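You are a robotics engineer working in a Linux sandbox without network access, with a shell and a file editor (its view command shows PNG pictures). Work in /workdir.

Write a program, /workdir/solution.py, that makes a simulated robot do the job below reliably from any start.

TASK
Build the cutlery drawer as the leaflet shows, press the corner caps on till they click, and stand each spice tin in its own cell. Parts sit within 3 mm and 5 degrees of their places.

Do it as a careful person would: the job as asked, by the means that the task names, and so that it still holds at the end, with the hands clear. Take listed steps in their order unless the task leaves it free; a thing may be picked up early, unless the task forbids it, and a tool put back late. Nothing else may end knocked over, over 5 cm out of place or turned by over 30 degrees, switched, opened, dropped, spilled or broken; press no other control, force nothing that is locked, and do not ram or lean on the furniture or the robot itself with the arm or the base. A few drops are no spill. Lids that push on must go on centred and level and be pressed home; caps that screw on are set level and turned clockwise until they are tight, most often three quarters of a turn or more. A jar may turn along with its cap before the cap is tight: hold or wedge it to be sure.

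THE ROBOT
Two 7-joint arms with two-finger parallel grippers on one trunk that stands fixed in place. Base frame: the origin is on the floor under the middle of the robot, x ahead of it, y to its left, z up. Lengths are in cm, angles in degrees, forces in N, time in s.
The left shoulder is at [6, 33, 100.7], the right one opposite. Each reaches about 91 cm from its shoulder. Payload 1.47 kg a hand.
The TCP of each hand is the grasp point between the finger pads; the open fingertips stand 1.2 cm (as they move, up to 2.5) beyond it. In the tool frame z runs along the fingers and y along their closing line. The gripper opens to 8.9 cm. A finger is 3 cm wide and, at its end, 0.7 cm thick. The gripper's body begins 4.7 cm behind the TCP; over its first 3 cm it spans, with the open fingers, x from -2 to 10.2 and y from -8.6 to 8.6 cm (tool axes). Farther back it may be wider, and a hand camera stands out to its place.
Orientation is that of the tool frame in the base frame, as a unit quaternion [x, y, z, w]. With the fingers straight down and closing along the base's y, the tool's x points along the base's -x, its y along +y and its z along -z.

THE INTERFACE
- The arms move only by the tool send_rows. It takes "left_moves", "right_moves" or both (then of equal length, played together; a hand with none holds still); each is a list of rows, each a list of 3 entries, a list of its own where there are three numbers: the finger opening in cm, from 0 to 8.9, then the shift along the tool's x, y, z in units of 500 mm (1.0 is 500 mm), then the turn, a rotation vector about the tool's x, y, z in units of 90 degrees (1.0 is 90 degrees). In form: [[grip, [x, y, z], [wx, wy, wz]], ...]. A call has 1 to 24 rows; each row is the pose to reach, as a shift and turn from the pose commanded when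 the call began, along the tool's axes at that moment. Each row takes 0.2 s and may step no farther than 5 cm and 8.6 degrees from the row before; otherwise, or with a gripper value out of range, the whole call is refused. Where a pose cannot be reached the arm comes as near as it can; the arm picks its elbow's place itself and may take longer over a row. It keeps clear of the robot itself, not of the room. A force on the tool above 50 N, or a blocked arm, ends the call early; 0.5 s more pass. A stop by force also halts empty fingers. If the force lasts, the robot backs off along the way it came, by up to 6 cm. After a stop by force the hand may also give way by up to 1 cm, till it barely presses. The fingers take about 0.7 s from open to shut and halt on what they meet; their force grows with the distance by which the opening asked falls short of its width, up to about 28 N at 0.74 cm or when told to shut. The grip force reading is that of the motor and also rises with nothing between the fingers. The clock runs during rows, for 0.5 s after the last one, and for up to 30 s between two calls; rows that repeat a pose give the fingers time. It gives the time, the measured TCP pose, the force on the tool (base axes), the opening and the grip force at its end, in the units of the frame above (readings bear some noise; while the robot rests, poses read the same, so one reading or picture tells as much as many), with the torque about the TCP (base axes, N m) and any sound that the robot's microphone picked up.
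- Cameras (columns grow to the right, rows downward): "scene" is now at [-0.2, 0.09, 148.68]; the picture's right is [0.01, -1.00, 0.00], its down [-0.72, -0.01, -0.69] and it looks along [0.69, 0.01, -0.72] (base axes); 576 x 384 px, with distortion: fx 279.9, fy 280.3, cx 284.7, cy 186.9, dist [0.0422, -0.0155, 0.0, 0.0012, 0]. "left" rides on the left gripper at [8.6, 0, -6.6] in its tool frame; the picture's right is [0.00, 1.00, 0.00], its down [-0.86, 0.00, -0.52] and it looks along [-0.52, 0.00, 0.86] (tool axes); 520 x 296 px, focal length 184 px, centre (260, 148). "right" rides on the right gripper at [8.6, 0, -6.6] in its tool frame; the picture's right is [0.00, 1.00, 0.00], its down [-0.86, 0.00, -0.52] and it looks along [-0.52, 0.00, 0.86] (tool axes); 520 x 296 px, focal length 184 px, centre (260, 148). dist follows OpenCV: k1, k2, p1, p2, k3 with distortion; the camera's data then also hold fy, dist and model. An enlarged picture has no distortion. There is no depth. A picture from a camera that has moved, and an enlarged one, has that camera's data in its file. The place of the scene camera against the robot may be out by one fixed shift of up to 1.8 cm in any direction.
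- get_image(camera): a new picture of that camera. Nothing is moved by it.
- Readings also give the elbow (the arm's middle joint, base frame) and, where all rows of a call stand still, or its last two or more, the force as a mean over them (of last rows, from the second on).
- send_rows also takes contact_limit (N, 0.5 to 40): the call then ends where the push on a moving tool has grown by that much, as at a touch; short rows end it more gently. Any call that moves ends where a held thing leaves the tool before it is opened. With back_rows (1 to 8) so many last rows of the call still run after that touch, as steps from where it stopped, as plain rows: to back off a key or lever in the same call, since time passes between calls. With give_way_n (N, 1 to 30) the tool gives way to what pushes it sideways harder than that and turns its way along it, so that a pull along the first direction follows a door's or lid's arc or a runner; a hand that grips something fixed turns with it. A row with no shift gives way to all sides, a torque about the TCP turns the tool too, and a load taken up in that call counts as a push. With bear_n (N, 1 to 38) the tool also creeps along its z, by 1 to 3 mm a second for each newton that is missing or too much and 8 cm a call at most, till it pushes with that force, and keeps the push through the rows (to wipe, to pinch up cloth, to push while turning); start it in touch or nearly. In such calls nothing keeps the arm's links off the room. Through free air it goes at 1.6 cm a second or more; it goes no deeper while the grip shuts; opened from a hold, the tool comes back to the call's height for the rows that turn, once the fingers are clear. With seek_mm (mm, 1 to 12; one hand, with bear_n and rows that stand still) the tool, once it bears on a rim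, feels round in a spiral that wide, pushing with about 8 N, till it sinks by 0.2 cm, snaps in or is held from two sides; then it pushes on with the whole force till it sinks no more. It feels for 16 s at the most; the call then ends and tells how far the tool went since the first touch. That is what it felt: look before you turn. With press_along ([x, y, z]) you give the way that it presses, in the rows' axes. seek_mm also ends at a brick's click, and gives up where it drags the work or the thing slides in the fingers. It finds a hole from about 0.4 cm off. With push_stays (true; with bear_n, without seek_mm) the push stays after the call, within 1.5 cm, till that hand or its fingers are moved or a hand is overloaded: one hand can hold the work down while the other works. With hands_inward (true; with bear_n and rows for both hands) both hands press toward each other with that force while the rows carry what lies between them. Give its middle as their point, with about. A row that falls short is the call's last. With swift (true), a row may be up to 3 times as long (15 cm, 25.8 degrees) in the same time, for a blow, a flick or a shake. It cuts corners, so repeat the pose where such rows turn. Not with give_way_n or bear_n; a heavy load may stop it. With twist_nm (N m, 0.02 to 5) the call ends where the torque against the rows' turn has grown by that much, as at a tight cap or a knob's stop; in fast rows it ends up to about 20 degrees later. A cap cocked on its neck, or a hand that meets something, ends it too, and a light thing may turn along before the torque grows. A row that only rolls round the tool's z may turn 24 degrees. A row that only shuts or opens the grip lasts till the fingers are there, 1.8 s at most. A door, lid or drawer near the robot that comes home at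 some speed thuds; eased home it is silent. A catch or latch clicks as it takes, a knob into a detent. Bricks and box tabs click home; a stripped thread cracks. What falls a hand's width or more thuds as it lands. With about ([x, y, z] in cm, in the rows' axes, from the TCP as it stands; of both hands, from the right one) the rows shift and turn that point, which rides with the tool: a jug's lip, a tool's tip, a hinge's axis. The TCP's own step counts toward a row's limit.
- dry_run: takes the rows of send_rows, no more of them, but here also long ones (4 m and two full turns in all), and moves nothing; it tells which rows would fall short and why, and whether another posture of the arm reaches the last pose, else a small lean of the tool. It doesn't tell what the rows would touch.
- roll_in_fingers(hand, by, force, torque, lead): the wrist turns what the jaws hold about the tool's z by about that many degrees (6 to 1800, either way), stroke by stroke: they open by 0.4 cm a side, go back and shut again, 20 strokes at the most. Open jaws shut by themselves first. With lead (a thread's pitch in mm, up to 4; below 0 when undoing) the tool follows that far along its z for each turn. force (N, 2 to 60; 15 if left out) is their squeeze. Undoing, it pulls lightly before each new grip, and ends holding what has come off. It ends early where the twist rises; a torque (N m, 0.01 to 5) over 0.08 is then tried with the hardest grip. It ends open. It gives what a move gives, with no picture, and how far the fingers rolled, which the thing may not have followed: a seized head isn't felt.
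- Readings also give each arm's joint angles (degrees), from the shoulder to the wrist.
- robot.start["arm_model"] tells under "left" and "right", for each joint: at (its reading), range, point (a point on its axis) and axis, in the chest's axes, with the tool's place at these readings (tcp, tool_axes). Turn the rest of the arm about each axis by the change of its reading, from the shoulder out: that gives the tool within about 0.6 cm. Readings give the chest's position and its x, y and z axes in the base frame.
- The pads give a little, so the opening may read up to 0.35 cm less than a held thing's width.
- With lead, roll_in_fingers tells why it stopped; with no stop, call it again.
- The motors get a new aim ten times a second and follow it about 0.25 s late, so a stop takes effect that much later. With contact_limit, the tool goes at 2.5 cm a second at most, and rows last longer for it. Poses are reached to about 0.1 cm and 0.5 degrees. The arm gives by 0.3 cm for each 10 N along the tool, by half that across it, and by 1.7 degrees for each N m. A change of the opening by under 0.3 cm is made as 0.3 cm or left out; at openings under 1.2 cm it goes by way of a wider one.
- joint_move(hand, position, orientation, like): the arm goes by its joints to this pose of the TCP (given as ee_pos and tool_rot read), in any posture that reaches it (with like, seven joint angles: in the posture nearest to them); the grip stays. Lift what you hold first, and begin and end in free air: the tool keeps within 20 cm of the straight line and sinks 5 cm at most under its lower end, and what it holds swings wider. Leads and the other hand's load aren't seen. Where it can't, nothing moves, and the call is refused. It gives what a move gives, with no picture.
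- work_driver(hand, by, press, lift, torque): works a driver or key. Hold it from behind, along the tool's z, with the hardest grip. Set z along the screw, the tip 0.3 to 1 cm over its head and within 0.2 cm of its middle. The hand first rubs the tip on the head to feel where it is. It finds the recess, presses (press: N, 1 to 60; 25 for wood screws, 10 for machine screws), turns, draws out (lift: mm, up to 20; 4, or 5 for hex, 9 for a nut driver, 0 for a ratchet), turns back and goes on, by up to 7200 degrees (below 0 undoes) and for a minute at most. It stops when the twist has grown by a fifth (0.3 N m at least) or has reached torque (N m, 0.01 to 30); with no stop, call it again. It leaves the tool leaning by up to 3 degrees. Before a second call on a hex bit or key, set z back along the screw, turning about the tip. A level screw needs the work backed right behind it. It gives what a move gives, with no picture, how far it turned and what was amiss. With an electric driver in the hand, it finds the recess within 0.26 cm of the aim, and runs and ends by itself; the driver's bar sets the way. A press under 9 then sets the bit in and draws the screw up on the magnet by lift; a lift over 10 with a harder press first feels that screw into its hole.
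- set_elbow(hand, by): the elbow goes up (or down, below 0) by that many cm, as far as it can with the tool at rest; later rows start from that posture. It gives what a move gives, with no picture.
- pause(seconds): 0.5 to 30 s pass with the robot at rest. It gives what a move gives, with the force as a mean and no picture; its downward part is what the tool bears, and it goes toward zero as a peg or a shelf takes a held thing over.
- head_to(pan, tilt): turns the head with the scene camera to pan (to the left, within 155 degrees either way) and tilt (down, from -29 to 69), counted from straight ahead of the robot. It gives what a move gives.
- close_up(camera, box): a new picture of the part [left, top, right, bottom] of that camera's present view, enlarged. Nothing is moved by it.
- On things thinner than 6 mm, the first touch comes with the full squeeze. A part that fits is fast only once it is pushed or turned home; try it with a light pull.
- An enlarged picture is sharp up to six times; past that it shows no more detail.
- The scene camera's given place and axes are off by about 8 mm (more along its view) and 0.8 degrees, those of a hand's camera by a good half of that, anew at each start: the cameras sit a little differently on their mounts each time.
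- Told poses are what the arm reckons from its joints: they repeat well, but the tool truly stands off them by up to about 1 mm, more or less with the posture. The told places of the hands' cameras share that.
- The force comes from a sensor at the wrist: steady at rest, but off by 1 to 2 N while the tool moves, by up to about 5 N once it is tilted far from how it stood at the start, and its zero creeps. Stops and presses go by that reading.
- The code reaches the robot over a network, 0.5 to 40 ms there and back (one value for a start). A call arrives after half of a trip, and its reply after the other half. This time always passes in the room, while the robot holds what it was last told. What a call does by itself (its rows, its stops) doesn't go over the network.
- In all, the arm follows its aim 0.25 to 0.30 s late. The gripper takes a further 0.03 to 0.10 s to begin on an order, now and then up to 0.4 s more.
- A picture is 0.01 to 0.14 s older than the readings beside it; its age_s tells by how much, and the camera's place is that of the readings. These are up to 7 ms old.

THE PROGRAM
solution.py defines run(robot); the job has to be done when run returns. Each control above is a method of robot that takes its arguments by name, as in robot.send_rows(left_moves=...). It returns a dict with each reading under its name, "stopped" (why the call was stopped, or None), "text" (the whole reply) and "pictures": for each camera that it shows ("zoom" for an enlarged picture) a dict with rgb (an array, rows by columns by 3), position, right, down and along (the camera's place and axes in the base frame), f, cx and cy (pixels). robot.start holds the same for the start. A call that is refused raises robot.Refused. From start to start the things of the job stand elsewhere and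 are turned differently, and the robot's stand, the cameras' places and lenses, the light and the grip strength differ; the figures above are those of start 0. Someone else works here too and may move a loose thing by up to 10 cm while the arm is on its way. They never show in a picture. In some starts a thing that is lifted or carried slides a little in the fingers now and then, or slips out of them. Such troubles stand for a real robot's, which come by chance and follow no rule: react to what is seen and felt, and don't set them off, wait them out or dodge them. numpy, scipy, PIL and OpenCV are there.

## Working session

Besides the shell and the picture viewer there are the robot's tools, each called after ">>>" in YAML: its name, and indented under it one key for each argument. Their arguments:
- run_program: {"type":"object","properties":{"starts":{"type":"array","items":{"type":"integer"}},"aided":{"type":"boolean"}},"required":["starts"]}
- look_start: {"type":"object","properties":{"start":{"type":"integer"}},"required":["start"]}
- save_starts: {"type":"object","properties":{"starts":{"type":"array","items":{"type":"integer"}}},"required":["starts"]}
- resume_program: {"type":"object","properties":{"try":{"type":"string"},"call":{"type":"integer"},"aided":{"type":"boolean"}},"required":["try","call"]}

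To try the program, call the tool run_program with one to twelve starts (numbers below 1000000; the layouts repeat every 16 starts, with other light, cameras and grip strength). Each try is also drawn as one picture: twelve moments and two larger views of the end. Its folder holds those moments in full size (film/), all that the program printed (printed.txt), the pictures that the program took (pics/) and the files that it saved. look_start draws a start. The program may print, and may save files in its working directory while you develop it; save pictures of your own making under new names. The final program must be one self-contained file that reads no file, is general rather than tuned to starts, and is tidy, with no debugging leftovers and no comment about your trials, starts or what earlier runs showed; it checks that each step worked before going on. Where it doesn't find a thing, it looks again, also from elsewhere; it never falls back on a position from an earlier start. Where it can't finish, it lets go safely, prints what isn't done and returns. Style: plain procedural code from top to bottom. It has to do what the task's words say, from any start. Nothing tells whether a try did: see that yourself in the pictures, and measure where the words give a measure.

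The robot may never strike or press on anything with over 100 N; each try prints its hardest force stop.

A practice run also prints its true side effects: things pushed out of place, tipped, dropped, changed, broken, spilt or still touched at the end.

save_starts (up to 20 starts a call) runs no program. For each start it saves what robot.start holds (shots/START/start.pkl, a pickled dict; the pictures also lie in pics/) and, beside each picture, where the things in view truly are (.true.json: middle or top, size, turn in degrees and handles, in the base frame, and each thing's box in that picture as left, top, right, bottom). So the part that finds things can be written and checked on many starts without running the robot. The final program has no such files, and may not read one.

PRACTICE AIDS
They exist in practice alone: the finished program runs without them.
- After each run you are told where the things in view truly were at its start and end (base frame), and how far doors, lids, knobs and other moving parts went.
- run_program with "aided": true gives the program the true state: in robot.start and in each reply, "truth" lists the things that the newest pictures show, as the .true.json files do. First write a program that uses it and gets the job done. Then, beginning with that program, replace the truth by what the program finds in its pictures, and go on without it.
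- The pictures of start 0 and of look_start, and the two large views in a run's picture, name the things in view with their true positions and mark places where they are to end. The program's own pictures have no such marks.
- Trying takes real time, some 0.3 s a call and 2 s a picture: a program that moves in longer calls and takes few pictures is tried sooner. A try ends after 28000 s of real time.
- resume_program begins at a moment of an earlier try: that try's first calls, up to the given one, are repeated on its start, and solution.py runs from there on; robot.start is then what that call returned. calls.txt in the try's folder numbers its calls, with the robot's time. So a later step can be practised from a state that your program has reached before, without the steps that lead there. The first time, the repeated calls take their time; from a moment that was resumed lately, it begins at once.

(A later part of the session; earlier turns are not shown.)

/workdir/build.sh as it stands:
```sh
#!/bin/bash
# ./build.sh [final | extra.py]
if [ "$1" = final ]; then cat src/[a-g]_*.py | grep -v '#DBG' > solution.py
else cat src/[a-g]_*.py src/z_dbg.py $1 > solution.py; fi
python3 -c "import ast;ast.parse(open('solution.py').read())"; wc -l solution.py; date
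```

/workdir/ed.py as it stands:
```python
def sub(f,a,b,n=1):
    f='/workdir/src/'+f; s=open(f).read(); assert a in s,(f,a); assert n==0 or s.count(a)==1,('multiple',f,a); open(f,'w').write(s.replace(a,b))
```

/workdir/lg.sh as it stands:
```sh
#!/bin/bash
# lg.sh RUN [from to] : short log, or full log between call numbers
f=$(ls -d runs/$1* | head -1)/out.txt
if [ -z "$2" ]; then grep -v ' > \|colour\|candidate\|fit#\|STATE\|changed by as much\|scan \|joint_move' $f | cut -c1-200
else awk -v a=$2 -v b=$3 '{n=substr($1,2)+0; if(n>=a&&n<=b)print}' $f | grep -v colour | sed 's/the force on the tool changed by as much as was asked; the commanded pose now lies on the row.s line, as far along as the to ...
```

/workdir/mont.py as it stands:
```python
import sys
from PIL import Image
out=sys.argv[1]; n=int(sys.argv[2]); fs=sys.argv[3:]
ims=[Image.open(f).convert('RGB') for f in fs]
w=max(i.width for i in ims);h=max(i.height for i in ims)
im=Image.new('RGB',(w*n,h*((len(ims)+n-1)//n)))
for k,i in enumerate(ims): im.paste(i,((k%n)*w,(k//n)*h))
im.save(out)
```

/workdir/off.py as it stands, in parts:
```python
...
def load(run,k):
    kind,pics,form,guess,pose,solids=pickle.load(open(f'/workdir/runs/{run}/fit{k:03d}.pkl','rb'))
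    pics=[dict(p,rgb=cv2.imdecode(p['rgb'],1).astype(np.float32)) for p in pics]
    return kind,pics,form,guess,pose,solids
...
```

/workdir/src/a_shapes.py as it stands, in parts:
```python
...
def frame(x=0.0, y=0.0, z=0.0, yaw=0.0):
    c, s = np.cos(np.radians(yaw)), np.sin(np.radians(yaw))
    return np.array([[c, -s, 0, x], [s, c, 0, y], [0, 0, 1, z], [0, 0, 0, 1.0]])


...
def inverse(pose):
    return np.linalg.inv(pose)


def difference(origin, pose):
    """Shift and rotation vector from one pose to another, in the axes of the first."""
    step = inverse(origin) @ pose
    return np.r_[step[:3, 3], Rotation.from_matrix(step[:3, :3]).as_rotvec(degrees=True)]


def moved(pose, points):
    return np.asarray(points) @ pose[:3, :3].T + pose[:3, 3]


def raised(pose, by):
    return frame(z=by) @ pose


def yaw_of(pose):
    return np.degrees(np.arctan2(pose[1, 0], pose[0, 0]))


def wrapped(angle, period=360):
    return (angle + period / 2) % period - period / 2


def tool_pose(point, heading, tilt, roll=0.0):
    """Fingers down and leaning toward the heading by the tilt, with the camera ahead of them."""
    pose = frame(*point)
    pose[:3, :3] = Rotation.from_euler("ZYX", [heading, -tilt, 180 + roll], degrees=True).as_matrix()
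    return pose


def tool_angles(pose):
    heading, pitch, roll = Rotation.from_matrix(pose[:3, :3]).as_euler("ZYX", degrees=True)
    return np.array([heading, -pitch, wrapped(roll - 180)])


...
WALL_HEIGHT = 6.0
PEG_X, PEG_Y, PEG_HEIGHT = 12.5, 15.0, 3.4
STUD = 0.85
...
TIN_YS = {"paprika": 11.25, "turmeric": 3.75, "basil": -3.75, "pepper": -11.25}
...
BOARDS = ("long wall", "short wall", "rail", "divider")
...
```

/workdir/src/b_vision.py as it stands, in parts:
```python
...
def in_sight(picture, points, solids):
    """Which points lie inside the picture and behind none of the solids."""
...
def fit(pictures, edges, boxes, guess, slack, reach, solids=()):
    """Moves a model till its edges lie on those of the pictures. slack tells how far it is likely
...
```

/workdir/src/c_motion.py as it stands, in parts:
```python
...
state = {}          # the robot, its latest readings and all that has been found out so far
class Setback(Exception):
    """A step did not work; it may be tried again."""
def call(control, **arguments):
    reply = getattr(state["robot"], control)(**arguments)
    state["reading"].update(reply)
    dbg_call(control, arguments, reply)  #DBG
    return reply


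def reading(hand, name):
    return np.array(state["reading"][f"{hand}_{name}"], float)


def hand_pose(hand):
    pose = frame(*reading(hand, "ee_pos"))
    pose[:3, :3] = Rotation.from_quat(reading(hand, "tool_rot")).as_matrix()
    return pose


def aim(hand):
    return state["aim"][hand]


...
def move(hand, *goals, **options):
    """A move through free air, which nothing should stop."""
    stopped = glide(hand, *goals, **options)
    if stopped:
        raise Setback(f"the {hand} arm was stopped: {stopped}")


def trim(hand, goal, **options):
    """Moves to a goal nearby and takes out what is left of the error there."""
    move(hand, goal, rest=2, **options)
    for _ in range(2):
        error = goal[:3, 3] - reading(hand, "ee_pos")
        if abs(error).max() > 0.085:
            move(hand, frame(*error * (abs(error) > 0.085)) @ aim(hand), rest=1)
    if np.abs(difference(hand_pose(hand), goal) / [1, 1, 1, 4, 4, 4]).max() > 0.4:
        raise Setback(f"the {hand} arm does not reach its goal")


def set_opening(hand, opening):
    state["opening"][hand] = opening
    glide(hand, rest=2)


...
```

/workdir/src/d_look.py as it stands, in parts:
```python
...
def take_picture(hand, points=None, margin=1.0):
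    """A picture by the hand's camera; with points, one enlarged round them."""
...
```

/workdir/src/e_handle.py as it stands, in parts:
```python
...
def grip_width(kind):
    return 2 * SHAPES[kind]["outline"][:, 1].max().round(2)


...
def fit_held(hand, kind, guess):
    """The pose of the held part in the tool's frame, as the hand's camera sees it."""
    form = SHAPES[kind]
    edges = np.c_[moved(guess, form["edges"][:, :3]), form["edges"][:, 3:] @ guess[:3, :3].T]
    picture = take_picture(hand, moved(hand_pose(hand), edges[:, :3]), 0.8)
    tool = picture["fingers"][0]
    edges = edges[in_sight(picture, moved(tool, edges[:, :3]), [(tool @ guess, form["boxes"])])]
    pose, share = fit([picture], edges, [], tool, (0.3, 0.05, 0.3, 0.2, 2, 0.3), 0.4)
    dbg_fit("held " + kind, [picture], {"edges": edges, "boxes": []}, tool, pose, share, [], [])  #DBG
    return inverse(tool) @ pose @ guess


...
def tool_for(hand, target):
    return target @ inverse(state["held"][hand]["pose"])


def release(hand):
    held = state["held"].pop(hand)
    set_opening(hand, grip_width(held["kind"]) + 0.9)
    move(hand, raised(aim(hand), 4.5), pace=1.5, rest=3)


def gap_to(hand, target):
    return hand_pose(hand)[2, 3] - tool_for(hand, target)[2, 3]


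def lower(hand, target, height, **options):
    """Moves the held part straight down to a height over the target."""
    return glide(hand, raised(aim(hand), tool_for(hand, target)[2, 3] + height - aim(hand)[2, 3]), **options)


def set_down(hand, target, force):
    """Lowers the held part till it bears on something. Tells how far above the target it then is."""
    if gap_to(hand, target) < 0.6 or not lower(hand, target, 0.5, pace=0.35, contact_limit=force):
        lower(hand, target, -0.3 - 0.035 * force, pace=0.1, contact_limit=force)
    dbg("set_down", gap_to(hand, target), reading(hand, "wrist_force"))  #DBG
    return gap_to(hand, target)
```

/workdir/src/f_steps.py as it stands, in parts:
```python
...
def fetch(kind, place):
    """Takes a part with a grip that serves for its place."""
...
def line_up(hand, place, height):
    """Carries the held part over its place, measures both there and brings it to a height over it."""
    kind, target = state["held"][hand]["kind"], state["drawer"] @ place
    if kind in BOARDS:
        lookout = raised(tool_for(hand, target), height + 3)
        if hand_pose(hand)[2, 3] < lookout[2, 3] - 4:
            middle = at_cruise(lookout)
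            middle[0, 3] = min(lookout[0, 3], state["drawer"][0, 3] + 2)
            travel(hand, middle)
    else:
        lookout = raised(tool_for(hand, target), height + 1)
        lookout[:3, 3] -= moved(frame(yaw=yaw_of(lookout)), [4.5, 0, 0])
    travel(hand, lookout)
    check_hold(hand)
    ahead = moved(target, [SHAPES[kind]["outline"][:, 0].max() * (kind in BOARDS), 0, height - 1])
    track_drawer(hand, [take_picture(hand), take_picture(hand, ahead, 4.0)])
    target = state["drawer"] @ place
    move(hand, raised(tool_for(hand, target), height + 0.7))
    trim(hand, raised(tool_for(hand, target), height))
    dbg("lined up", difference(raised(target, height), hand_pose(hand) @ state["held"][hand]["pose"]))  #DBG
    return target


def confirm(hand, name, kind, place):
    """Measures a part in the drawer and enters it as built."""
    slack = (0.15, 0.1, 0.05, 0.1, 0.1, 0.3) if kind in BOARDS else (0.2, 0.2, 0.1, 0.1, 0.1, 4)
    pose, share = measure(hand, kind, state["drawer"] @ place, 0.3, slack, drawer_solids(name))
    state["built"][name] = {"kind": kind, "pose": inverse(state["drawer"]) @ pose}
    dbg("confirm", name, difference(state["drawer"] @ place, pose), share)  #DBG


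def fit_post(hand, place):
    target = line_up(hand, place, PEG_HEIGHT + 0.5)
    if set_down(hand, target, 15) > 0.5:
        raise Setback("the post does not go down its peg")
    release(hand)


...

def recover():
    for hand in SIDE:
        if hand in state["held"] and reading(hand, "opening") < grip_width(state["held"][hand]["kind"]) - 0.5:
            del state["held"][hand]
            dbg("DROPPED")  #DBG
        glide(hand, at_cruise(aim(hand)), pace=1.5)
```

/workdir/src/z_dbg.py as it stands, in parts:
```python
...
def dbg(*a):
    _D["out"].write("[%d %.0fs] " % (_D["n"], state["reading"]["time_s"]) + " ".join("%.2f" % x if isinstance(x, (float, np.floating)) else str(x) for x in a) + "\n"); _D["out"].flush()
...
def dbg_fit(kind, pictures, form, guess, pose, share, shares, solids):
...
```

```bash
cd /workdir; ./lg.sh 011 263 285; cd runs/011_start3; ls film; python3 ../../mont.py ../../m1.png 3 fit067.jpg fit068.jpg fit070.jpg fit072.jpg fit065.jpg fit042.jpg;  python3 ../../mont.py ../../m2.png 1 fit066.jpg fit069.jpg fit071.jpg
```

```text
[263 335s] > left 5 [76.62 1.04 91.8 ] [-81.34 36.97 -0.07] e [-0.08 -0.06 0. ] [-0.07 -0.06 -0.04] 0.79 [0.2, -0.1, -0.7] [0.04, 0.04, -0.03] [ -4 71 60 42 -24 63 -59]
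[264 335s] fit#70 held long wall (76.62 1.12 91.97 y-81.3 lean141.6) d [ 0.04 -0.01 -0.18 0. 1.46 -0. ] 0.78 []
[264 335s] hold shift 11.96
[266 335s] fit#71 drawer (64.46 -1.54 73.94 y8.7) d [-0.04 0.01 0.02 -0. 0. 0.02] 0.82 []
[267 336s] > left 1 [76.64 0.89 89.47] [-81.36 35.58 -0.13] e [-0.06 -0.11 0.17] [-0.11 0.01 -0.1 ] 0.79 [0.1, 0.0, 0.5] [0.1, 0.04, -0.02] [ -3 73 58 42 -25 62 -59]
[268 337s] > left 3 [76.65 0.96 88.64] [-81.22 35.67 -0.27] e [-0.05 -0.04 0.04] [ 0.03 0.1 -0.24] 0.79 [0.1, -0.2, -0.6] [0.05, 0.03, -0.02] [ -4 73 58 43 -25 61 -59]
[268 337s] lined up [ 0.07 -0.09 0. -0.19 -0.1 -0.11]
[269 339s] > left 7 [76.64 0.96 87.68] [-81.22 35.67 -0.27] e [-0.06 -0.04 -0.02] [ 0.03 0.1 -0.24] 0.79 [0.4, -0.3, -0.5] [0.05, 0.06, -0.04] [ -4 74 58 44 -25 60 -59]
[270 341s] > left 7 [76.66 0.97 87.03] [-81.22 35.67 -0.27] e [-0.04 -0.03 0.03] [ 0.03 0.1 -0.24] 0.79 [0.4, -0.4, -0.6] [0.06, 0.05, -0.03] [ -4 74 58 45 -25 59 -59]
[270 341s] ease 6.00 0.15 -0.10 -0.01 5.69
[271 344s] ! send_rows ["stopped in row 11 (left hand): TOUCH"]
[271 344s] > left 16 [76.66 1.05 84.62] [-81.36 36.02 -0.08] e [-0.04 0.05 -0. ] [-0.11 0.45 -0.05] 0.79 [0.3, 0.0, 1.1] [0.01, 0.06, -0.07] [ -5 75 57 47 -25 56 -60]
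[271 344s] set_down 3.28 [0.3 0. 1.1]
[271 344s] SETBACK back wall the board does not go all the way down
[272 345s] > left 6 [76.6 0.96 91.48] [-81.45 35.52 0.16] e [-0.1 -0.04 -0.02] [-0.2 -0.05 0.19] 0.79 [0.5, -0.2, -0.6] [0.06, 0.07, -0.05] [ -3 71 57 41 -23 64 -59]
[273 346s] > right 1 [ 59.97 -46.01 99.17] [ 0.22 15.17 0.09] e [-0.03 -0.01 0.17] [0.22 0.17 0.09] 5.04 [0.7, -0.1, -0.3] [0.0, 0.09, 0.01] [-60 7 47 112 -2 49 -13]
[273 346s] STATE saved back wall
[274 348s] > left 5 [76.61 0.97 91.61] [-81.45 35.52 0.16] e [-0.09 -0.03 0.01] [-0.2 -0.05 0.19] 0.79 [0.5, -0.1, -0.8] [0.02, 0.07, -0.05] [ -3 71 57 41 -23 64 -59]
[275 348s] fit#72 held long wall (76.61 0.98 91.80 y-81.3 lean143.0) d [ 0.11 -0. -0.16 0.03 1.47 -0.1 ] 0.76 []
[275 348s] hold shift 12.36
[277 348s] fit#73 drawer (64.50 -1.53 73.96 y8.7) d [ 0.04 0. 0.04 -0. 0. 0.05] 0.79 []
[278 349s] > left 1 [76.62 0.97 89.22] [-81.33 34.22 -0.04] e [-0.08 -0.03 0.02] [-0.01 0.12 -0.04] 0.79 [0.2, 0.0, -0.9] [0.02, 0.05, -0.03] [ -2 72 56 42 -24 62 -59]
[279 350s] > left 3 [76.62 0.95 88.55] [-81.33 34.22 -0.04] e [-0.08 -0.05 0.05] [-0.01 0.12 -0.04] 0.79 [0.2, -0.2, -0.6] [0.05, 0.04, -0.02] [ -2 72 56 42 -24 62 -59]
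[280 351s] > left 2 [76.73 1.01 88.42] [-81.33 34.22 -0.04] e [-0.07 -0.09 0.02] [-0.01 0.12 -0.04] 0.79 [0.3, -0.5, -0.7] [0.08, 0.04, -0.02] [ -2 73 56 42 -24 62 -59]
[280 351s] lined up [ 0.04 -0.02 -0.04 -0.04 -0.12 -0.03]
[281 354s] > left 7 [76.74 1.06 87.48] [-81.33 34.22 -0.04] e [-0.06 -0.04 -0.02] [-0.01 0.12 -0.04] 0.79 [0.4, -1.5, 0.0] [0.08, 0.06, -0.03] [ -2 73 55 42 -24 61 -60]
[282 356s] > left 7 [76.75 1.1 86.88] [-81.36 34.15 0.06] e [-0.05 0. -0.02] [-0.04 0.05 0.06] 0.79 [0.3, -0.1, -0.5] [0.04, 0.05, -0.02] [ -3 73 55 43 -24 60 -60]
[282 356s] ease 6.00 0.15 -0.50 0.04 5.72
[283 359s] ! send_rows ["stopped in row 11 (left hand): TOUCH"]
[283 359s] > left 16 [76.77 1.08 84.63] [-81.43 34.6 0.3 ] e [-0.03 -0.02 -0. ] [-0.1 0.5 0.3] 0.79 [0.6, -0.6, 1.0] [0.05, 0.07, -0.06] [ -3 75 55 45 -24 57 -60]
[283 359s] set_down 3.47 [ 0.6 -0.6 1. ]
[283 359s] SETBACK back wall the board does not go all the way down
[284 360s] > left 6 [76.73 1.03 91.5 ] [-81.23 33.96 -0.14] e [-0.07 -0.07 0. ] [ 0.1 -0.14 -0.14] 0.79 [0.4, -0.1, -1.0] [0.0, 0.05, -0.04] [ 1 71 54 36 -22 67 -59]
[285 361s] > right 1 [ 59.97 -46.01 99.17] [ 0.22 15.17 0.09] e [-0.03 -0.01 0.17] [0.22 0.17 0.09] 5.04 [0.7, -0.4, -0.3] [0.05, 0.09, 0.01] [-60 7 47 112 -2 49 -13]
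00_0s.png
01_21s.png
02_46s.png
03_66s.png
04_89s.png
05_106s.png
06_137s.png
07_168s.png
08_210s.png
09_248s.png
10_311s.png
11_361s.png
```

View /workdir/m1.png

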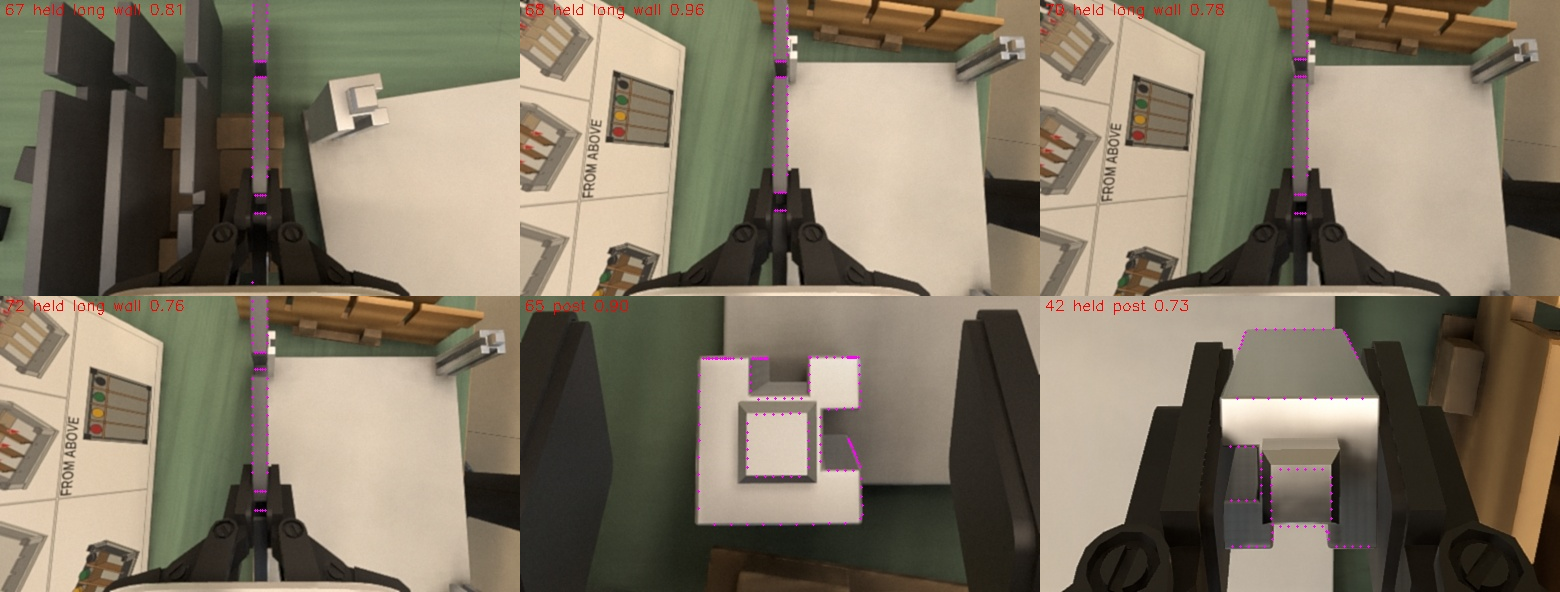

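View /workdir/m2.png

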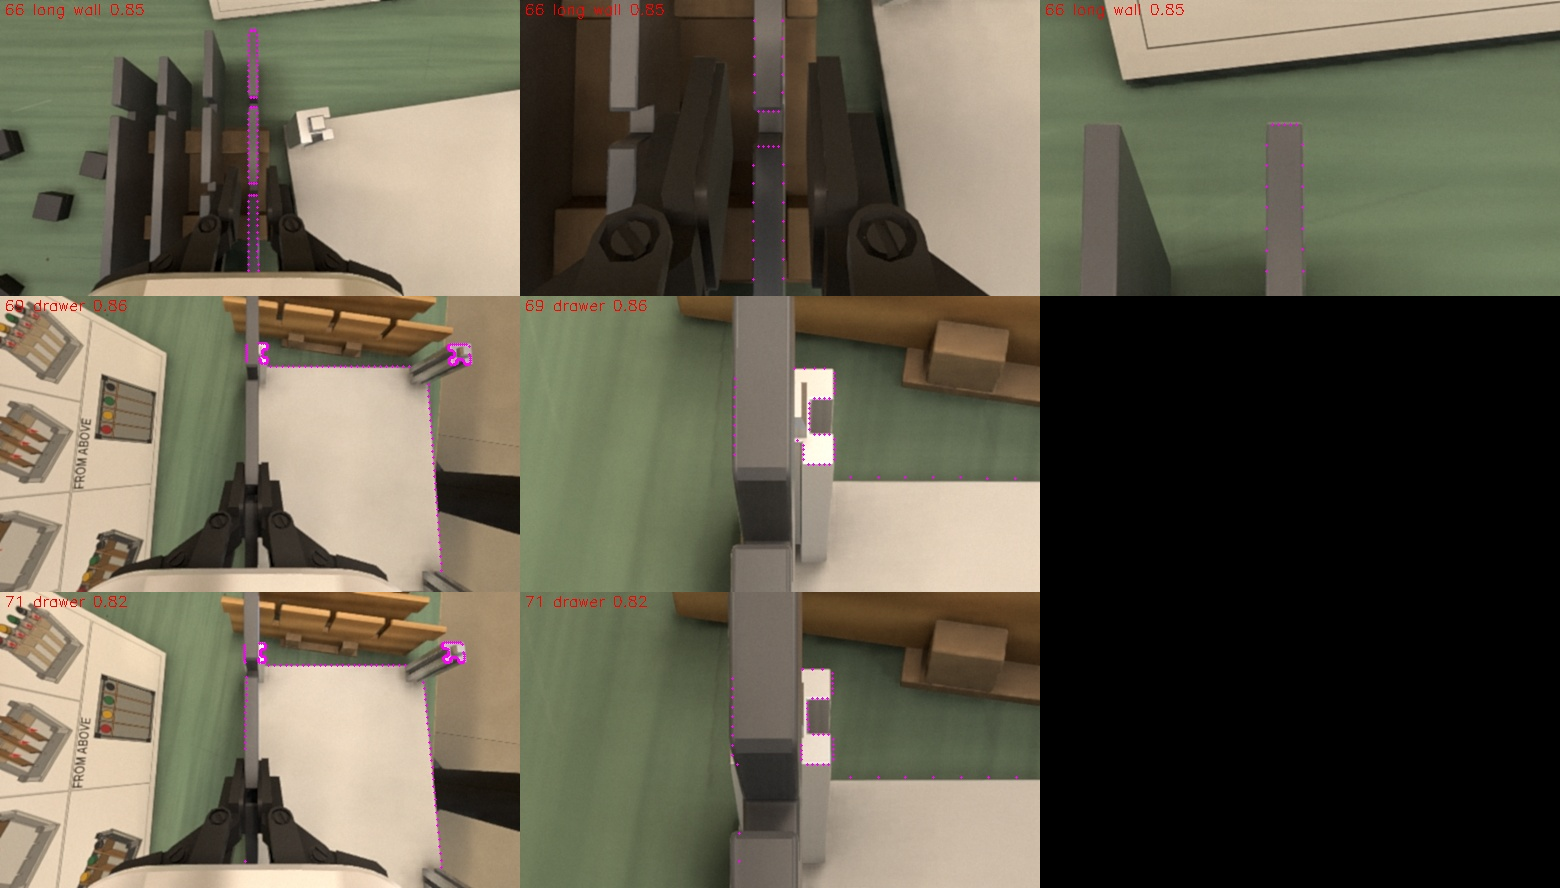

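```bash
cd /workdir; cat > r.py <<'E'
RESUME=("011_start3",238)
def fit_board(hand, place):
    target = line_up(hand, place, WALL_HEIGHT + 1.3)
    for h in np.arange(6.4,-0.1,-0.3):
        lower(hand,target,h,rest=3)
        F=reading(hand,'wrist_force')@target[:3,:3]; T=reading(hand,'wrist_torque')@target[:3,:3]
        dbg("STEP",h,gap_to(hand,target),F,T)
        if np.linalg.norm(F)>12: break
    z = call("close_up", camera="scene", box=[225, 130, 345, 210])["pictures"]["zoom"]
    cv2.imwrite("z1.png", np.asarray(z["rgb"], np.uint8)[..., ::-1])
    move('right',tool_pose([60,-22,92],35,50),rest=3)
    cv2.imwrite("z2.png", take_picture('right')["rgb"].astype(np.uint8)[..., ::-1])
    cv2.imwrite("z3.png", take_picture('right',moved(target,[14,0,3]),5)["rgb"].astype(np.uint8)[..., ::-1])
    cv2.imwrite("z4.png", take_picture('right',moved(target,[-14,0,3]),5)["rgb"].astype(np.uint8)[..., ::-1])
    raise SystemExit
E
./build.sh r.py
```

```text
1139 solution.py
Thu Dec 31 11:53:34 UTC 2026
```

>>> resume_program:
  try: "011_start3"
  call: 238

```text
start 3: the program ran to its end; ended at 356 s after 45 calls; force stops 0; side effects: cutlery long0 is still touched; picture: runs/012_start3/film.png
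truly, at the start (base frame, cm): drawer floor middle [65.8, -1.4, 76.5], turned -87.0 degrees; corner post middle [53.5, 31.8, 77.4], turned -58.0 degrees; corner post middle [65.6, 38.0, 77.4], turned -78.0 degrees; corner post middle [76.9, 36.6, 77.4], turned -112.0 degrees; corner post middle [84.7, 38.4, 77.4], turned -114.0 degrees; long drawer wall middle [69.5, 20.2, 77.4], turned 0.0 degrees; short drawer wall middle [69.5, 28.2, 77.4], turned 0.0 degrees; long drawer wall middle [69.5, 24.2, 77.4], turned 0.0 degrees; short drawer wall middle [69.5, 32.2, 77.4], turned 0.0 degrees; oak cross rail middle [69.5, -22.2, 77.4], turned 0.0 degrees; oak divider middle [69.5, -26.2, 77.4], turned 0.0 degrees; oak divider middle [69.5, -30.2, 77.4], turned 0.0 degrees; oak divider middle [69.5, -34.2, 77.4], turned 0.0 degrees; paprika tin middle [71.5, -44.0, 78.0], turned -89.0 degrees; turmeric tin middle [56.0, -42.8, 78.0], turned -114.0 degrees; basil tin middle [78.5, -40.3, 78.0], turned -109.0 degrees
truly, at the end (base frame, cm): drawer floor middle [64.5, -1.4, 76.5], turned -81.0 degrees; corner post middle [54.4, -18.1, 79.0], turned 9.0 degrees; corner post middle [79.1, -14.4, 79.0], turned 99.0 degrees; corner post middle [50.0, 11.6, 79.0], turned -81.0 degrees; corner post middle [74.6, 15.3, 79.0], turned -172.0 degrees; long drawer wall middle [76.9, 0.5, 78.9], turned -81.0 degrees; short drawer wall middle [69.5, 28.2, 77.4], turned 0.0 degrees; long drawer wall middle [69.5, 24.2, 77.4], turned 0.0 degrees; short drawer wall middle [69.5, 32.2, 77.4], turned 0.0 degrees; oak cross rail middle [69.5, -22.2, 77.4], turned 0.0 degrees; oak divider middle [69.5, -26.2, 77.4], turned 0.0 degrees; oak divider middle [69.5, -30.2, 77.4], turned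 0.0 degrees; oak divider middle [69.5, -34.2, 77.4], turned 0.0 degrees; paprika tin middle [71.5, -44.0, 78.0], turned -89.0 degrees; turmeric tin middle [56.0, -42.8, 78.0], turned -114.0 degrees; basil tin middle [78.5, -40.3, 78.0], turned -109.0 degrees
```

```bash
cd /workdir; ./lg.sh 012; cd runs/012*; python3 ../../mont.py ../../m1.png 2 z?.png
```

```text
[238 301s] plan long wall (69.48 20.14 74.22 y0.1) 7.98 left -0.59 [ 0.11 36.    0.  ] [-81.33  36.    -0.  ] True
[247 312s] picked long wall 0.79 27.9
[251 320s] hold shift 7.41
[256 323s] lined up [-0.04 -0.01 -0.01 -0.05  0.14  0.09]
[257 324s] STEP 6.40 6.40 [ 0.26  0.37 -0.7 ] [-0.05  0.05 -0.03]
[258 326s] STEP 6.10 6.13 [ 0.24  0.27 -0.6 ] [-0.04  0.06 -0.03]
[259 327s] STEP 5.80 5.82 [-0.17  0.23 -0.2 ] [-0.04 -0.   -0.03]
[260 329s] STEP 5.50 5.51 [ 0.14  0.28 -0.8 ] [-0.04  0.04 -0.04]
[261 330s] STEP 5.20 5.22 [ 0.16  0.38 -0.7 ] [-0.04  0.07 -0.03]
[262 331s] STEP 4.90 4.90 [-0.01  0.61 -0.8 ] [-0.08  0.03 -0.06]
[263 333s] STEP 4.60 4.62 [ 0.16  0.38 -0.7 ] [-0.04  0.07 -0.03]
[264 334s] STEP 4.30 4.31 [ 0.03  0.2  -0.7 ] [-0.03  0.05 -0.03]
[265 335s] STEP 4.00 4.01 [ 0.24  0.27 -0.4 ] [-0.04  0.07 -0.02]
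[266 337s] STEP 3.70 3.70 [ 0.14  0.28 -0.5 ] [-0.04  0.07 -0.02]
[267 338s] STEP 3.40 3.41 [-0.05  0.31 -0.5 ] [-0.05  0.04 -0.04]
[268 339s] STEP 3.10 3.09 [ 0.13  0.18 -0.5 ] [-0.03  0.08 -0.03]
[269 341s] STEP 2.80 2.86 [ 0.16  0.38 -0.7 ] [-0.04  0.05 -0.04]
[270 342s] STEP 2.50 2.53 [ 0.13  0.18 -0.7 ] [-0.03  0.03 -0.03]
[271 343s] STEP 2.20 2.22 [ 0.26  0.37 -0.5 ] [-0.05  0.08 -0.04]
[272 345s] STEP 1.90 1.89 [ 0.16  0.38 -0.6 ] [-0.05  0.05 -0.04]
[273 346s] STEP 1.60 1.61 [ 0.36  0.35 -0.7 ] [-0.05  0.05 -0.05]
[274 348s] STEP 1.30 1.31 [ 0.16  0.38 -0.6 ] [-0.05  0.04 -0.04]
[275 349s] STEP 1.00 1.02 [ 0.07  0.49 -0.5 ] [-0.06  0.05 -0.05]
[276 350s] STEP 0.70 0.68 [ 0.16  0.38 -0.4 ] [-0.05  0.06 -0.04]
[277 352s] STEP 0.40 0.40 [ 0.04  0.3  -0.6 ] [-0.04  0.04 -0.04]
[278 353s] STEP 0.10 0.08 [ 0.36  0.35 -0.6 ] [-0.05  0.08 -0.05]
```

View /workdir/m1.png

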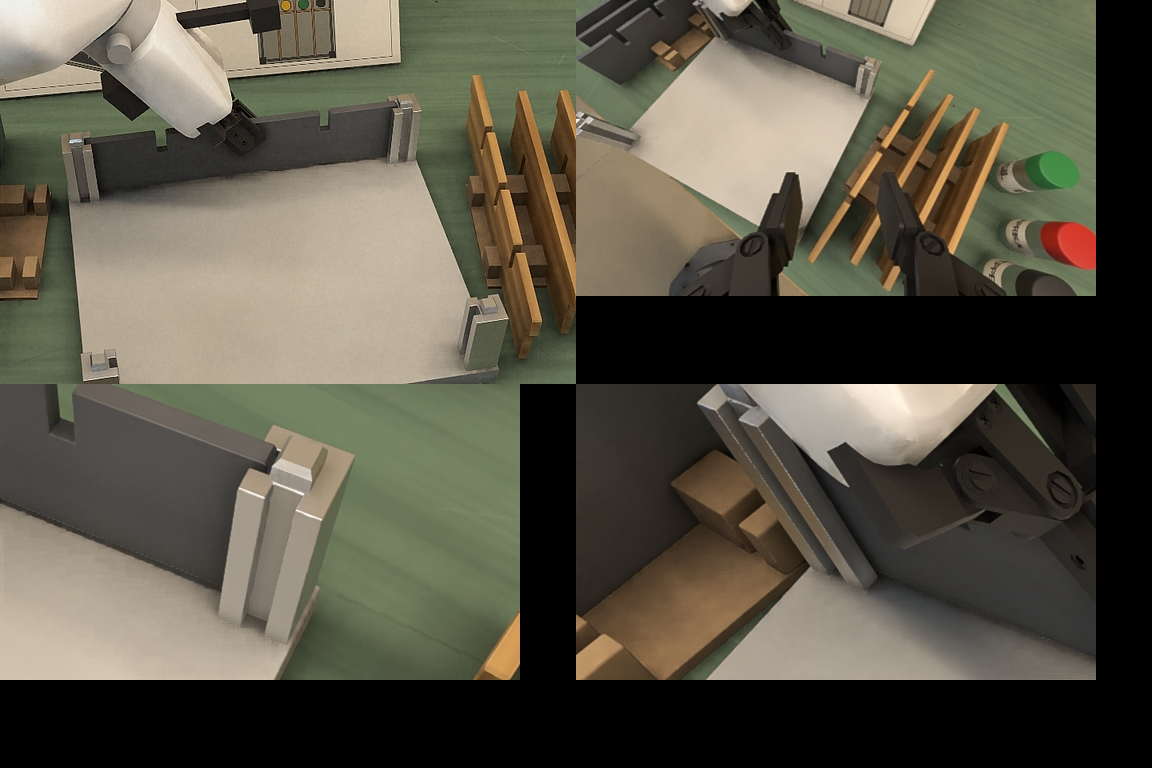

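```bash
cd /workdir; cat > r.py <<'E'
RESUME=("011_start3",238)
def fit_board(hand, place):
    target = line_up(hand, place, WALL_HEIGHT + 1.3)
    target = target @ frame(-14) @ frame(yaw=1.9) @ frame(14)
    move(hand, raised(tool_for(hand,target),7.3))
    H=state['held'][hand]; ref=H['as seen']; seen=ref
    for h in [6.4,6.2,6.1,6.0,5.9,5.8,5.7,5.6,5.4,5.2,5.0,5.2,5.4,5.6,5.8,6.0,6.4]:
        lower(hand,target,h,rest=3)
        F=reading(hand,'wrist_force')@target[:3,:3]; T=reading(hand,'wrist_torque')@target[:3,:3]
        seen=fit_held(hand,H['kind'],seen)
        dbg("STEP",h,gap_to(hand,target),F,T,tool_angles(hand_pose(hand)),difference(ref,seen))
    raise SystemExit
E
./build.sh r.py
```

```text
1136 solution.py
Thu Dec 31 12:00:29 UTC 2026
```

>>> resume_program:
  try: "011_start3"
  call: 238

```text
start 3: the program ran to its end; ended at 347 s after 52 calls; force stops 0; side effects: cutlery long0 is still touched; picture: runs/013_start3/film.png
truly, at the start (base frame, cm): drawer floor middle [65.8, -1.4, 76.5], turned -87.0 degrees; corner post middle [53.5, 31.8, 77.4], turned -58.0 degrees; corner post middle [65.6, 38.0, 77.4], turned -78.0 degrees; corner post middle [76.9, 36.6, 77.4], turned -112.0 degrees; corner post middle [84.7, 38.4, 77.4], turned -114.0 degrees; long drawer wall middle [69.5, 20.2, 77.4], turned 0.0 degrees; short drawer wall middle [69.5, 28.2, 77.4], turned 0.0 degrees; long drawer wall middle [69.5, 24.2, 77.4], turned 0.0 degrees; short drawer wall middle [69.5, 32.2, 77.4], turned 0.0 degrees; oak cross rail middle [69.5, -22.2, 77.4], turned 0.0 degrees; oak divider middle [69.5, -26.2, 77.4], turned 0.0 degrees; oak divider middle [69.5, -30.2, 77.4], turned 0.0 degrees; oak divider middle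 [69.5, -34.2, 77.4], turned 0.0 degrees; paprika tin middle [71.5, -44.0, 78.0], turned -89.0 degrees; turmeric tin middle [56.0, -42.8, 78.0], turned -114.0 degrees; basil tin middle [78.5, -40.3, 78.0], turned -109.0 degrees
truly, at the end (base frame, cm): drawer floor middle [64.5, -1.4, 76.5], turned -81.0 degrees; corner post middle [54.4, -18.1, 79.0], turned 9.0 degrees; corner post middle [79.1, -14.4, 79.1], turned 99.0 degrees; corner post middle [50.0, 11.6, 79.0], turned -81.0 degrees; corner post middle [74.7, 15.3, 79.0], turned -171.0 degrees; long drawer wall middle [77.3, 0.4, 85.1], turned -80.0 degrees; short drawer wall middle [69.5, 28.2, 77.4], turned 0.0 degrees; long drawer wall middle [69.5, 24.2, 77.4], turned 0.0 degrees; short drawer wall middle [69.5, 32.2, 77.4], turned 0.0 degrees; oak cross rail middle [69.5, -22.2, 77.4], turned 0.0 degrees; oak divider middle [69.5, -26.2, 77.4], turned 0.0 degrees; oak divider middle [69.5, -30.2, 77.4], turned 0.0 degrees; oak divider middle [69.5, -34.2, 77.4], turned 0.0 degrees; paprika tin middle [71.5, -44.0, 78.0], turned -89.0 degrees; turmeric tin middle [56.0, -42.8, 78.0], turned -114.0 degrees; basil tin middle [78.5, -40.3, 78.0], turned -109.0 degrees
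```

```bash
cd /workdir; ./lg.sh 013; grep held runs/01[23]*/out.txt | head -5 | cut -c1-200
```

```text
[238 301s] plan long wall (69.48 20.14 74.22 y0.1) 7.98 left -0.59 [ 0.11 36.    0.  ] [-81.33  36.    -0.  ] True
[247 312s] picked long wall 0.79 28.0
[251 320s] hold shift 8.35
[255 322s] lined up [ 0.07 -0.04  0.03  0.01 -0.03  0.03]
[258 324s] STEP 6.40 6.37 [ 0.39  0.44 -0.5 ] [-0.06  0.07 -0.04] [-79.62  37.1   -0.06] [-0.03  0.    0.03  0.02  0.43 -0.06]
[260 326s] STEP 6.20 6.18 [ 0.07  0.39 -0.6 ] [-0.04  0.04 -0.03] [-79.62  37.1   -0.06] [-0.05  0.01  0.07  0.01  0.58 -0.04]
[262 327s] STEP 6.10 6.03 [-0.16  0.23 -0.6 ] [-0.04  0.04 -0.03] [-79.62  37.1   -0.06] [-0.06  0.01  0.09  0.03  0.73 -0.08]
[264 328s] STEP 6.00 5.98 [-0.16  0.23 -0.6 ] [-0.04  0.04 -0.03] [-79.62  37.1   -0.06] [-0.09  0.01  0.1   0.04  1.02 -0.12]
[266 330s] STEP 5.90 5.83 [-0.08  0.12 -0.5 ] [-0.02  0.06 -0.02] [-79.62  37.1   -0.06] [-0.1   0.01  0.12  0.03  1.09 -0.11]
[268 331s] STEP 5.80 5.78 [-0.16  0.23 -0.2 ] [-0.03  0.02 -0.02] [-79.62  37.1   -0.06] [-0.1   0.01  0.13  0.04  1.18 -0.12]
[270 333s] STEP 5.70 5.76 [-0.21 -0.06  0.9 ] [-0.03 -0.14 -0.03] [-79.84  37.19   0.09] [-0.11  0.01  0.13  0.04  1.18 -0.14]
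[272 334s] STEP 5.60 5.70 [-0.63 -0.09  1.3 ] [-0.03 -0.22 -0.02] [-79.7   37.28  -0.05] [-0.12  0.01  0.16  0.05  1.29 -0.16]
[274 335s] STEP 5.40 5.43 [-1.41  0.06  1.7 ] [-0.04 -0.16 -0.02] [-79.7   37.28  -0.05] [-0.13  0.02  0.25  0.06  1.02 -0.18]
[276 337s] STEP 5.20 5.30 [-1.14  0.42  1.6 ] [-0.03 -0.19 -0.  ] [-79.77  37.29   0.15] [-0.12  0.02  0.25  0.05  0.73 -0.14]
[278 338s] STEP 5.00 5.07 [-2.28  0.32  1.6 ] [-0.07 -0.13 -0.06] [-79.65  37.18   0.03] [-0.11  0.02  0.3   0.07  0.3  -0.21]
[280 340s] STEP 5.20 5.18 [-1.85  0.45  0.3 ] [-0.03  0.06 -0.01] [-79.68  36.82   0.07] [-0.09  0.01  0.27  0.04  0.03 -0.11]
[282 341s] STEP 5.40 5.36 [ 0.35  0.24 -0.7 ] [-0.03  0.06 -0.03] [-79.73  36.92  -0.01] [-0.08  0.01  0.26  0.04 -0.08 -0.11]
[284 342s] STEP 5.60 5.59 [ 0.15  0.28 -0.6 ] [-0.04  0.04 -0.04] [-79.68  36.82   0.07] [-0.06  0.01  0.24  0.03 -0.22 -0.09]
[286 344s] STEP 5.80 5.79 [ 0.27  0.36 -0.8 ] [-0.04  0.04 -0.05] [-79.68  36.82   0.07] [-0.05  0.01  0.23  0.03 -0.36 -0.08]
[288 345s] STEP 6.00 6.00 [ 0.29  0.46 -0.8 ] [-0.06  0.03 -0.04] [-79.68  36.82   0.07] [-0.05  0.01  0.22  0.04 -0.38 -0.13]
[290 346s] STEP 6.40 6.36 [ 0.07  0.39 -0.7 ] [-0.05  0.02 -0.04] [-79.73  36.92  -0.01] [-0.03  0.01  0.21  0.04 -0.56 -0.1 ]
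runs/012_start3/out.txt:[247 312s]    fit#2 held long wall (68.76 20.18 80.07 y-0.0 lean144.6) d [ 0.01 -0.   -0.09 -0.02 -0.47  0.05] 0.86 []
runs/012_start3/out.txt:[251 320s]    fit#3 held long wall (76.79 0.99 91.52 y-81.1 lean144.8) d [ 0.04  0.    0.11 -0.   -0.7   0.01] 0.96 []
runs/013_start3/out.txt:[247 312s]    fit#2 held long wall (68.78 20.18 80.06 y0.1 lean144.1) d [ 0.05 -0.   -0.06  0.01 -0.25 -0.04] 0.84 []
runs/013_start3/out.txt:[251 320s]    fit#3 held long wall (76.75 0.95 91.54 y-81.5 lean144.8) d [ 0.05  0.01  0.12 -0.01 -0.92  0.02] 0.98 []
runs/013_start3/out.txt:[258 324s]    fit#5 held long wall (77.13 1.15 87.82 y-79.7 lean143.3) d [ 0.03 -0.   -0.03 -0.02 -0.43  0.06] 0.98 []
```

```bash
cd /workdir
python3 - <<'E'
from ed import sub
s=open('src/f_steps.py').read()
a=s.index('def fit_post('); b=s.index('def recover')
s=s[:a]+'''def load(hand):
    return np.r_[reading(hand, "wrist_force"), reading(hand, "wrist_torque")]


def ease_in(hand, target, height, axis, free):
    """Steps the held part down past a height where it has to enter a gap. Where it bears on
    something, it feels sideways, mainly along the given axis of the base, till it is free again."""
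    def bears():
        felt = load(hand) - free
        dbg("   ease", gap_to(hand, target), felt, aim(hand)[:2, 3] - tool_for(hand, target)[:2, 3])  #DBG
        return felt[2] > 2.5 or felt[2] > 0.5 and abs(felt[3:] @ aim(hand)[:3, 1]) > 0.13

    for level in height + np.array([0.3, 0.1, -0.1, -0.3, -0.5]):
        if level < gap_to(hand, target) - 0.1:
            lower(hand, target, level, pace=0.4, contact_limit=20, rest=2)
        centre = aim(hand)
        hint = (tool_for(hand, target) - hand_pose(hand))[:2, 3] + 0.02 * (load(hand) - free)[:2]
        for probe in PROBES + [None]:
            if not bears():
                break
            if probe is None:
                raise Setback("it does not go in")
            move(hand, frame(*np.roll(probe, axis) * np.copysign(0.1, hint)) @ centre, pace=0.1, rest=2)


PROBES = [(1, 0), (-1, 0), (0, 1), (0, -1), (2, 0), (1, 1), (-2, 0), (-1, -1), (0, 2), (0, -2), (3, 0), (-3, 0),
          (-2, 2), (2, 2), (2, -2), (-2, -2), (-4, 0), (4, 0)]
GAPS = {"post": [(PEG_HEIGHT - 0.3, 0)], "cap": [(STUD, 0)],
        "long wall": [(WALL_HEIGHT + STUD, 1), (WALL_HEIGHT, 0)],
        "short wall": [(WALL_HEIGHT + STUD, 0), (WALL_HEIGHT, 1)],
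        "rail": [(WALL_HEIGHT, 1), (1.9, 0)], "divider": [(WALL_HEIGHT, 0), (2.9, 1), (1.9, 1)],
        **dict.fromkeys(TIN_YS, [(WALL_HEIGHT, 0)])}


def insert(hand, place):
    kind = state["held"][hand]["kind"]
    target = line_up(hand, place, GAPS[kind][0][0] + 0.7)
    free = load(hand)
    for height, axis in GAPS[kind]:
        ease_in(hand, target, height, axis, free)
    if kind == "cap":
        for h in (0.3, 0.2, 0.1, 0, -0.2, -0.4, -0.6, -0.8, -1.0, -1.2):
            lower(hand, target, h, rest=2)
            dbg("CAP", h, gap_to(hand, target), load(hand) - free)
        lower(hand, target, gap_to(hand, target), rest=2)
    elif set_down(hand, target, 6) > 0.5:
        raise Setback("it does not go all the way down")
    release(hand)


def do_step(name, kind, place):
    hand = next(iter(state["held"]), None) or fetch(kind, place)
    place = state["held"][hand]["place"]
    insert(hand, place)
    set_opening(hand, grip_width(kind) + 2.4)
    confirm(hand, name, kind, place)


'''+s[b:]
open('src/f_steps.py','w').write(s)
sub('e_handle.py','''    edges = np.c_[moved(guess, form["edges"][:, :3]), form["edges"][:, 3:] @ guess[:3, :3].T]
    picture = take_picture(hand, moved(hand_pose(hand), edges[:, :3]), 0.8)
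    tool = picture["fingers"][0]
    edges = edges[in_sight(picture, moved(tool, edges[:, :3]), [(tool @ guess, form["boxes"])])]
    pose, share = fit([picture], edges, [], tool, (0.3, 0.05, 0.3, 0.2, 2, 0.3), 0.4)
    dbg_fit("held " + kind, [picture], {"edges": edges, "boxes": []}, tool, pose, share, [], [])  #DBG
    return inverse(tool) @ pose @ guess
''','''    picture = take_picture(hand, moved(hand_pose(hand) @ guess, form["edges"][:, :3]), 0.8)
    tool = picture["fingers"][0]
    slack = (0.3, 0.05, 0.005, 0.02, 0.02, 0.3) if kind in BOARDS else (0.3, 0.05, 0.2, 0.2, 1.5, 0.3)
    pose, share = fit([picture], form["edges"], form["boxes"], tool @ guess, slack, 0.4)
    dbg_fit("held " + kind, [picture], form, tool @ guess, pose, share, [], [])  #DBG
    return inverse(tool) @ pose
''')
sub('c_motion.py','frame(*error * (abs(error) > 0.085))','frame(*0.7 * error * (abs(error) > 0.085))')
sub('f_steps.py','''        if hand_pose(hand)[2, 3] < lookout[2, 3] - 4:''','''        if abs(wrapped(yaw_of(lookout) - yaw_of(aim(hand)))) > 45:''')
E
sed -i 's/\\|scan /\\|scan \\| ease /' lg.sh; echo 'RESUME=("011_start3",238)' > r.py; ./build.sh r.py
```

```text
1108 solution.py
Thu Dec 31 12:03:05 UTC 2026
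```

>>> resume_program:
  try: "011_start3"
  call: 238

```text
start 3: the program ran to its end; ended at 459 s after 127 calls; force stops 0; side effects: cutlery long1 is still touched; picture: runs/014_start3/film.png
truly, at the start (base frame, cm): drawer floor middle [65.8, -1.4, 76.5], turned -87.0 degrees; corner post middle [53.5, 31.8, 77.4], turned -58.0 degrees; corner post middle [65.6, 38.0, 77.4], turned -78.0 degrees; corner post middle [76.9, 36.6, 77.4], turned -112.0 degrees; corner post middle [84.7, 38.4, 77.4], turned -114.0 degrees; long drawer wall middle [69.5, 20.2, 77.4], turned 0.0 degrees; short drawer wall middle [69.5, 28.2, 77.4], turned 0.0 degrees; long drawer wall middle [69.5, 24.2, 77.4], turned 0.0 degrees; short drawer wall middle [69.5, 32.2, 77.4], turned 0.0 degrees; oak cross rail middle [69.5, -22.2, 77.4], turned 0.0 degrees; oak divider middle [69.5, -26.2, 77.4], turned 0.0 degrees; oak divider middle [69.5, -30.2, 77.4], turned 0.0 degrees; oak divider middle [69.5, -34.2, 77.4], turned 0.0 degrees; paprika tin middle [71.5, -44.0, 78.0], turned -89.0 degrees; turmeric tin middle [56.0, -42.8, 78.0], turned -114.0 degrees; basil tin middle [78.5, -40.3, 78.0], turned -109.0 degrees
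truly, at the end (base frame, cm): drawer floor middle [64.5, -1.4, 76.5], turned -81.0 degrees; corner post middle [54.3, -18.1, 79.0], turned 9.0 degrees; corner post middle [79.1, -14.3, 79.0], turned 98.0 degrees; corner post middle [49.9, 11.5, 79.0], turned -81.0 degrees; corner post middle [74.6, 15.3, 79.0], turned -171.0 degrees; long drawer wall middle [76.9, 0.5, 78.6], turned -81.0 degrees; short drawer wall middle [69.5, 28.2, 77.4], turned 0.0 degrees; long drawer wall middle [51.9, -2.8, 88.9], turned -81.0 degrees; short drawer wall middle [69.5, 32.2, 77.4], turned 0.0 degrees; oak cross rail middle [69.5, -22.2, 77.4], turned 0.0 degrees; oak divider middle [69.5, -26.2, 77.4], turned 0.0 degrees; oak divider middle [69.5, -30.2, 77.4], turned 0.0 degrees; oak divider middle [69.5, -34.2, 77.4], turned 0.0 degrees; paprika tin middle [71.5, -44.0, 78.0], turned -89.0 degrees; turmeric tin middle [56.0, -42.8, 78.0], turned -114.0 degrees; basil tin middle [78.5, -40.3, 78.0], turned -109.0 degrees
front wall: it does not go all the way down
front wall: it does not go all the way down
front wall: it does not go all the way down
```

```bash
cd /workdir; ./lg.sh 014;  grep -c ' ease ' runs/014*/out.txt
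```

```text
[238 301s] plan long wall (69.48 20.14 74.22 y0.1) 7.98 left -0.59 [ 0.11 36.    0.  ] [-81.33  36.    -0.  ] True
[248 313s] picked long wall 0.79 28.3
[252 321s] hold shift 10.21
[257 324s] lined up [-0.01  0.01 -0.07  0.12  0.1   0.04]
[268 341s] set_down -0.08 [ 0.5 -0.2  0.4]
[274 345s] confirm back wall [ 0.01  0.1   0.04 -0.01 -0.04 -0.17] 0.99
[274 345s] plan long wall (69.49 24.17 74.24 y0.1) 3.10 left -0.59 [ 0.03 36.    0.17] [-81.4  36.   -0. ] True
[285 358s] picked long wall 0.79 27.6
[289 365s] hold shift 1.60
[293 367s] lined up [ 0.02 -0.08 -0.01 -0.02  0.09  0.11]
[324 416s] set_down 3.35 [ 0.3 -2.4 -0.8]
[324 416s] SETBACK front wall it does not go all the way down
[328 420s] hold shift 18.72
[333 423s] lined up [ 0.07 -0.02 -0.   -0.13 -0.33  0.13]
[344 436s] set_down 4.35 [-0.2  2.3  0.4]
[344 436s] SETBACK front wall it does not go all the way down
[348 440s] hold shift 21.10
[353 444s] lined up [-0.04 -0.01 -0.04 -0.1   0.02 -0.1 ]
[363 456s] set_down 3.80 [-0.1  2.1 -0.3]
[363 456s] SETBACK front wall it does not go all the way down
61
```

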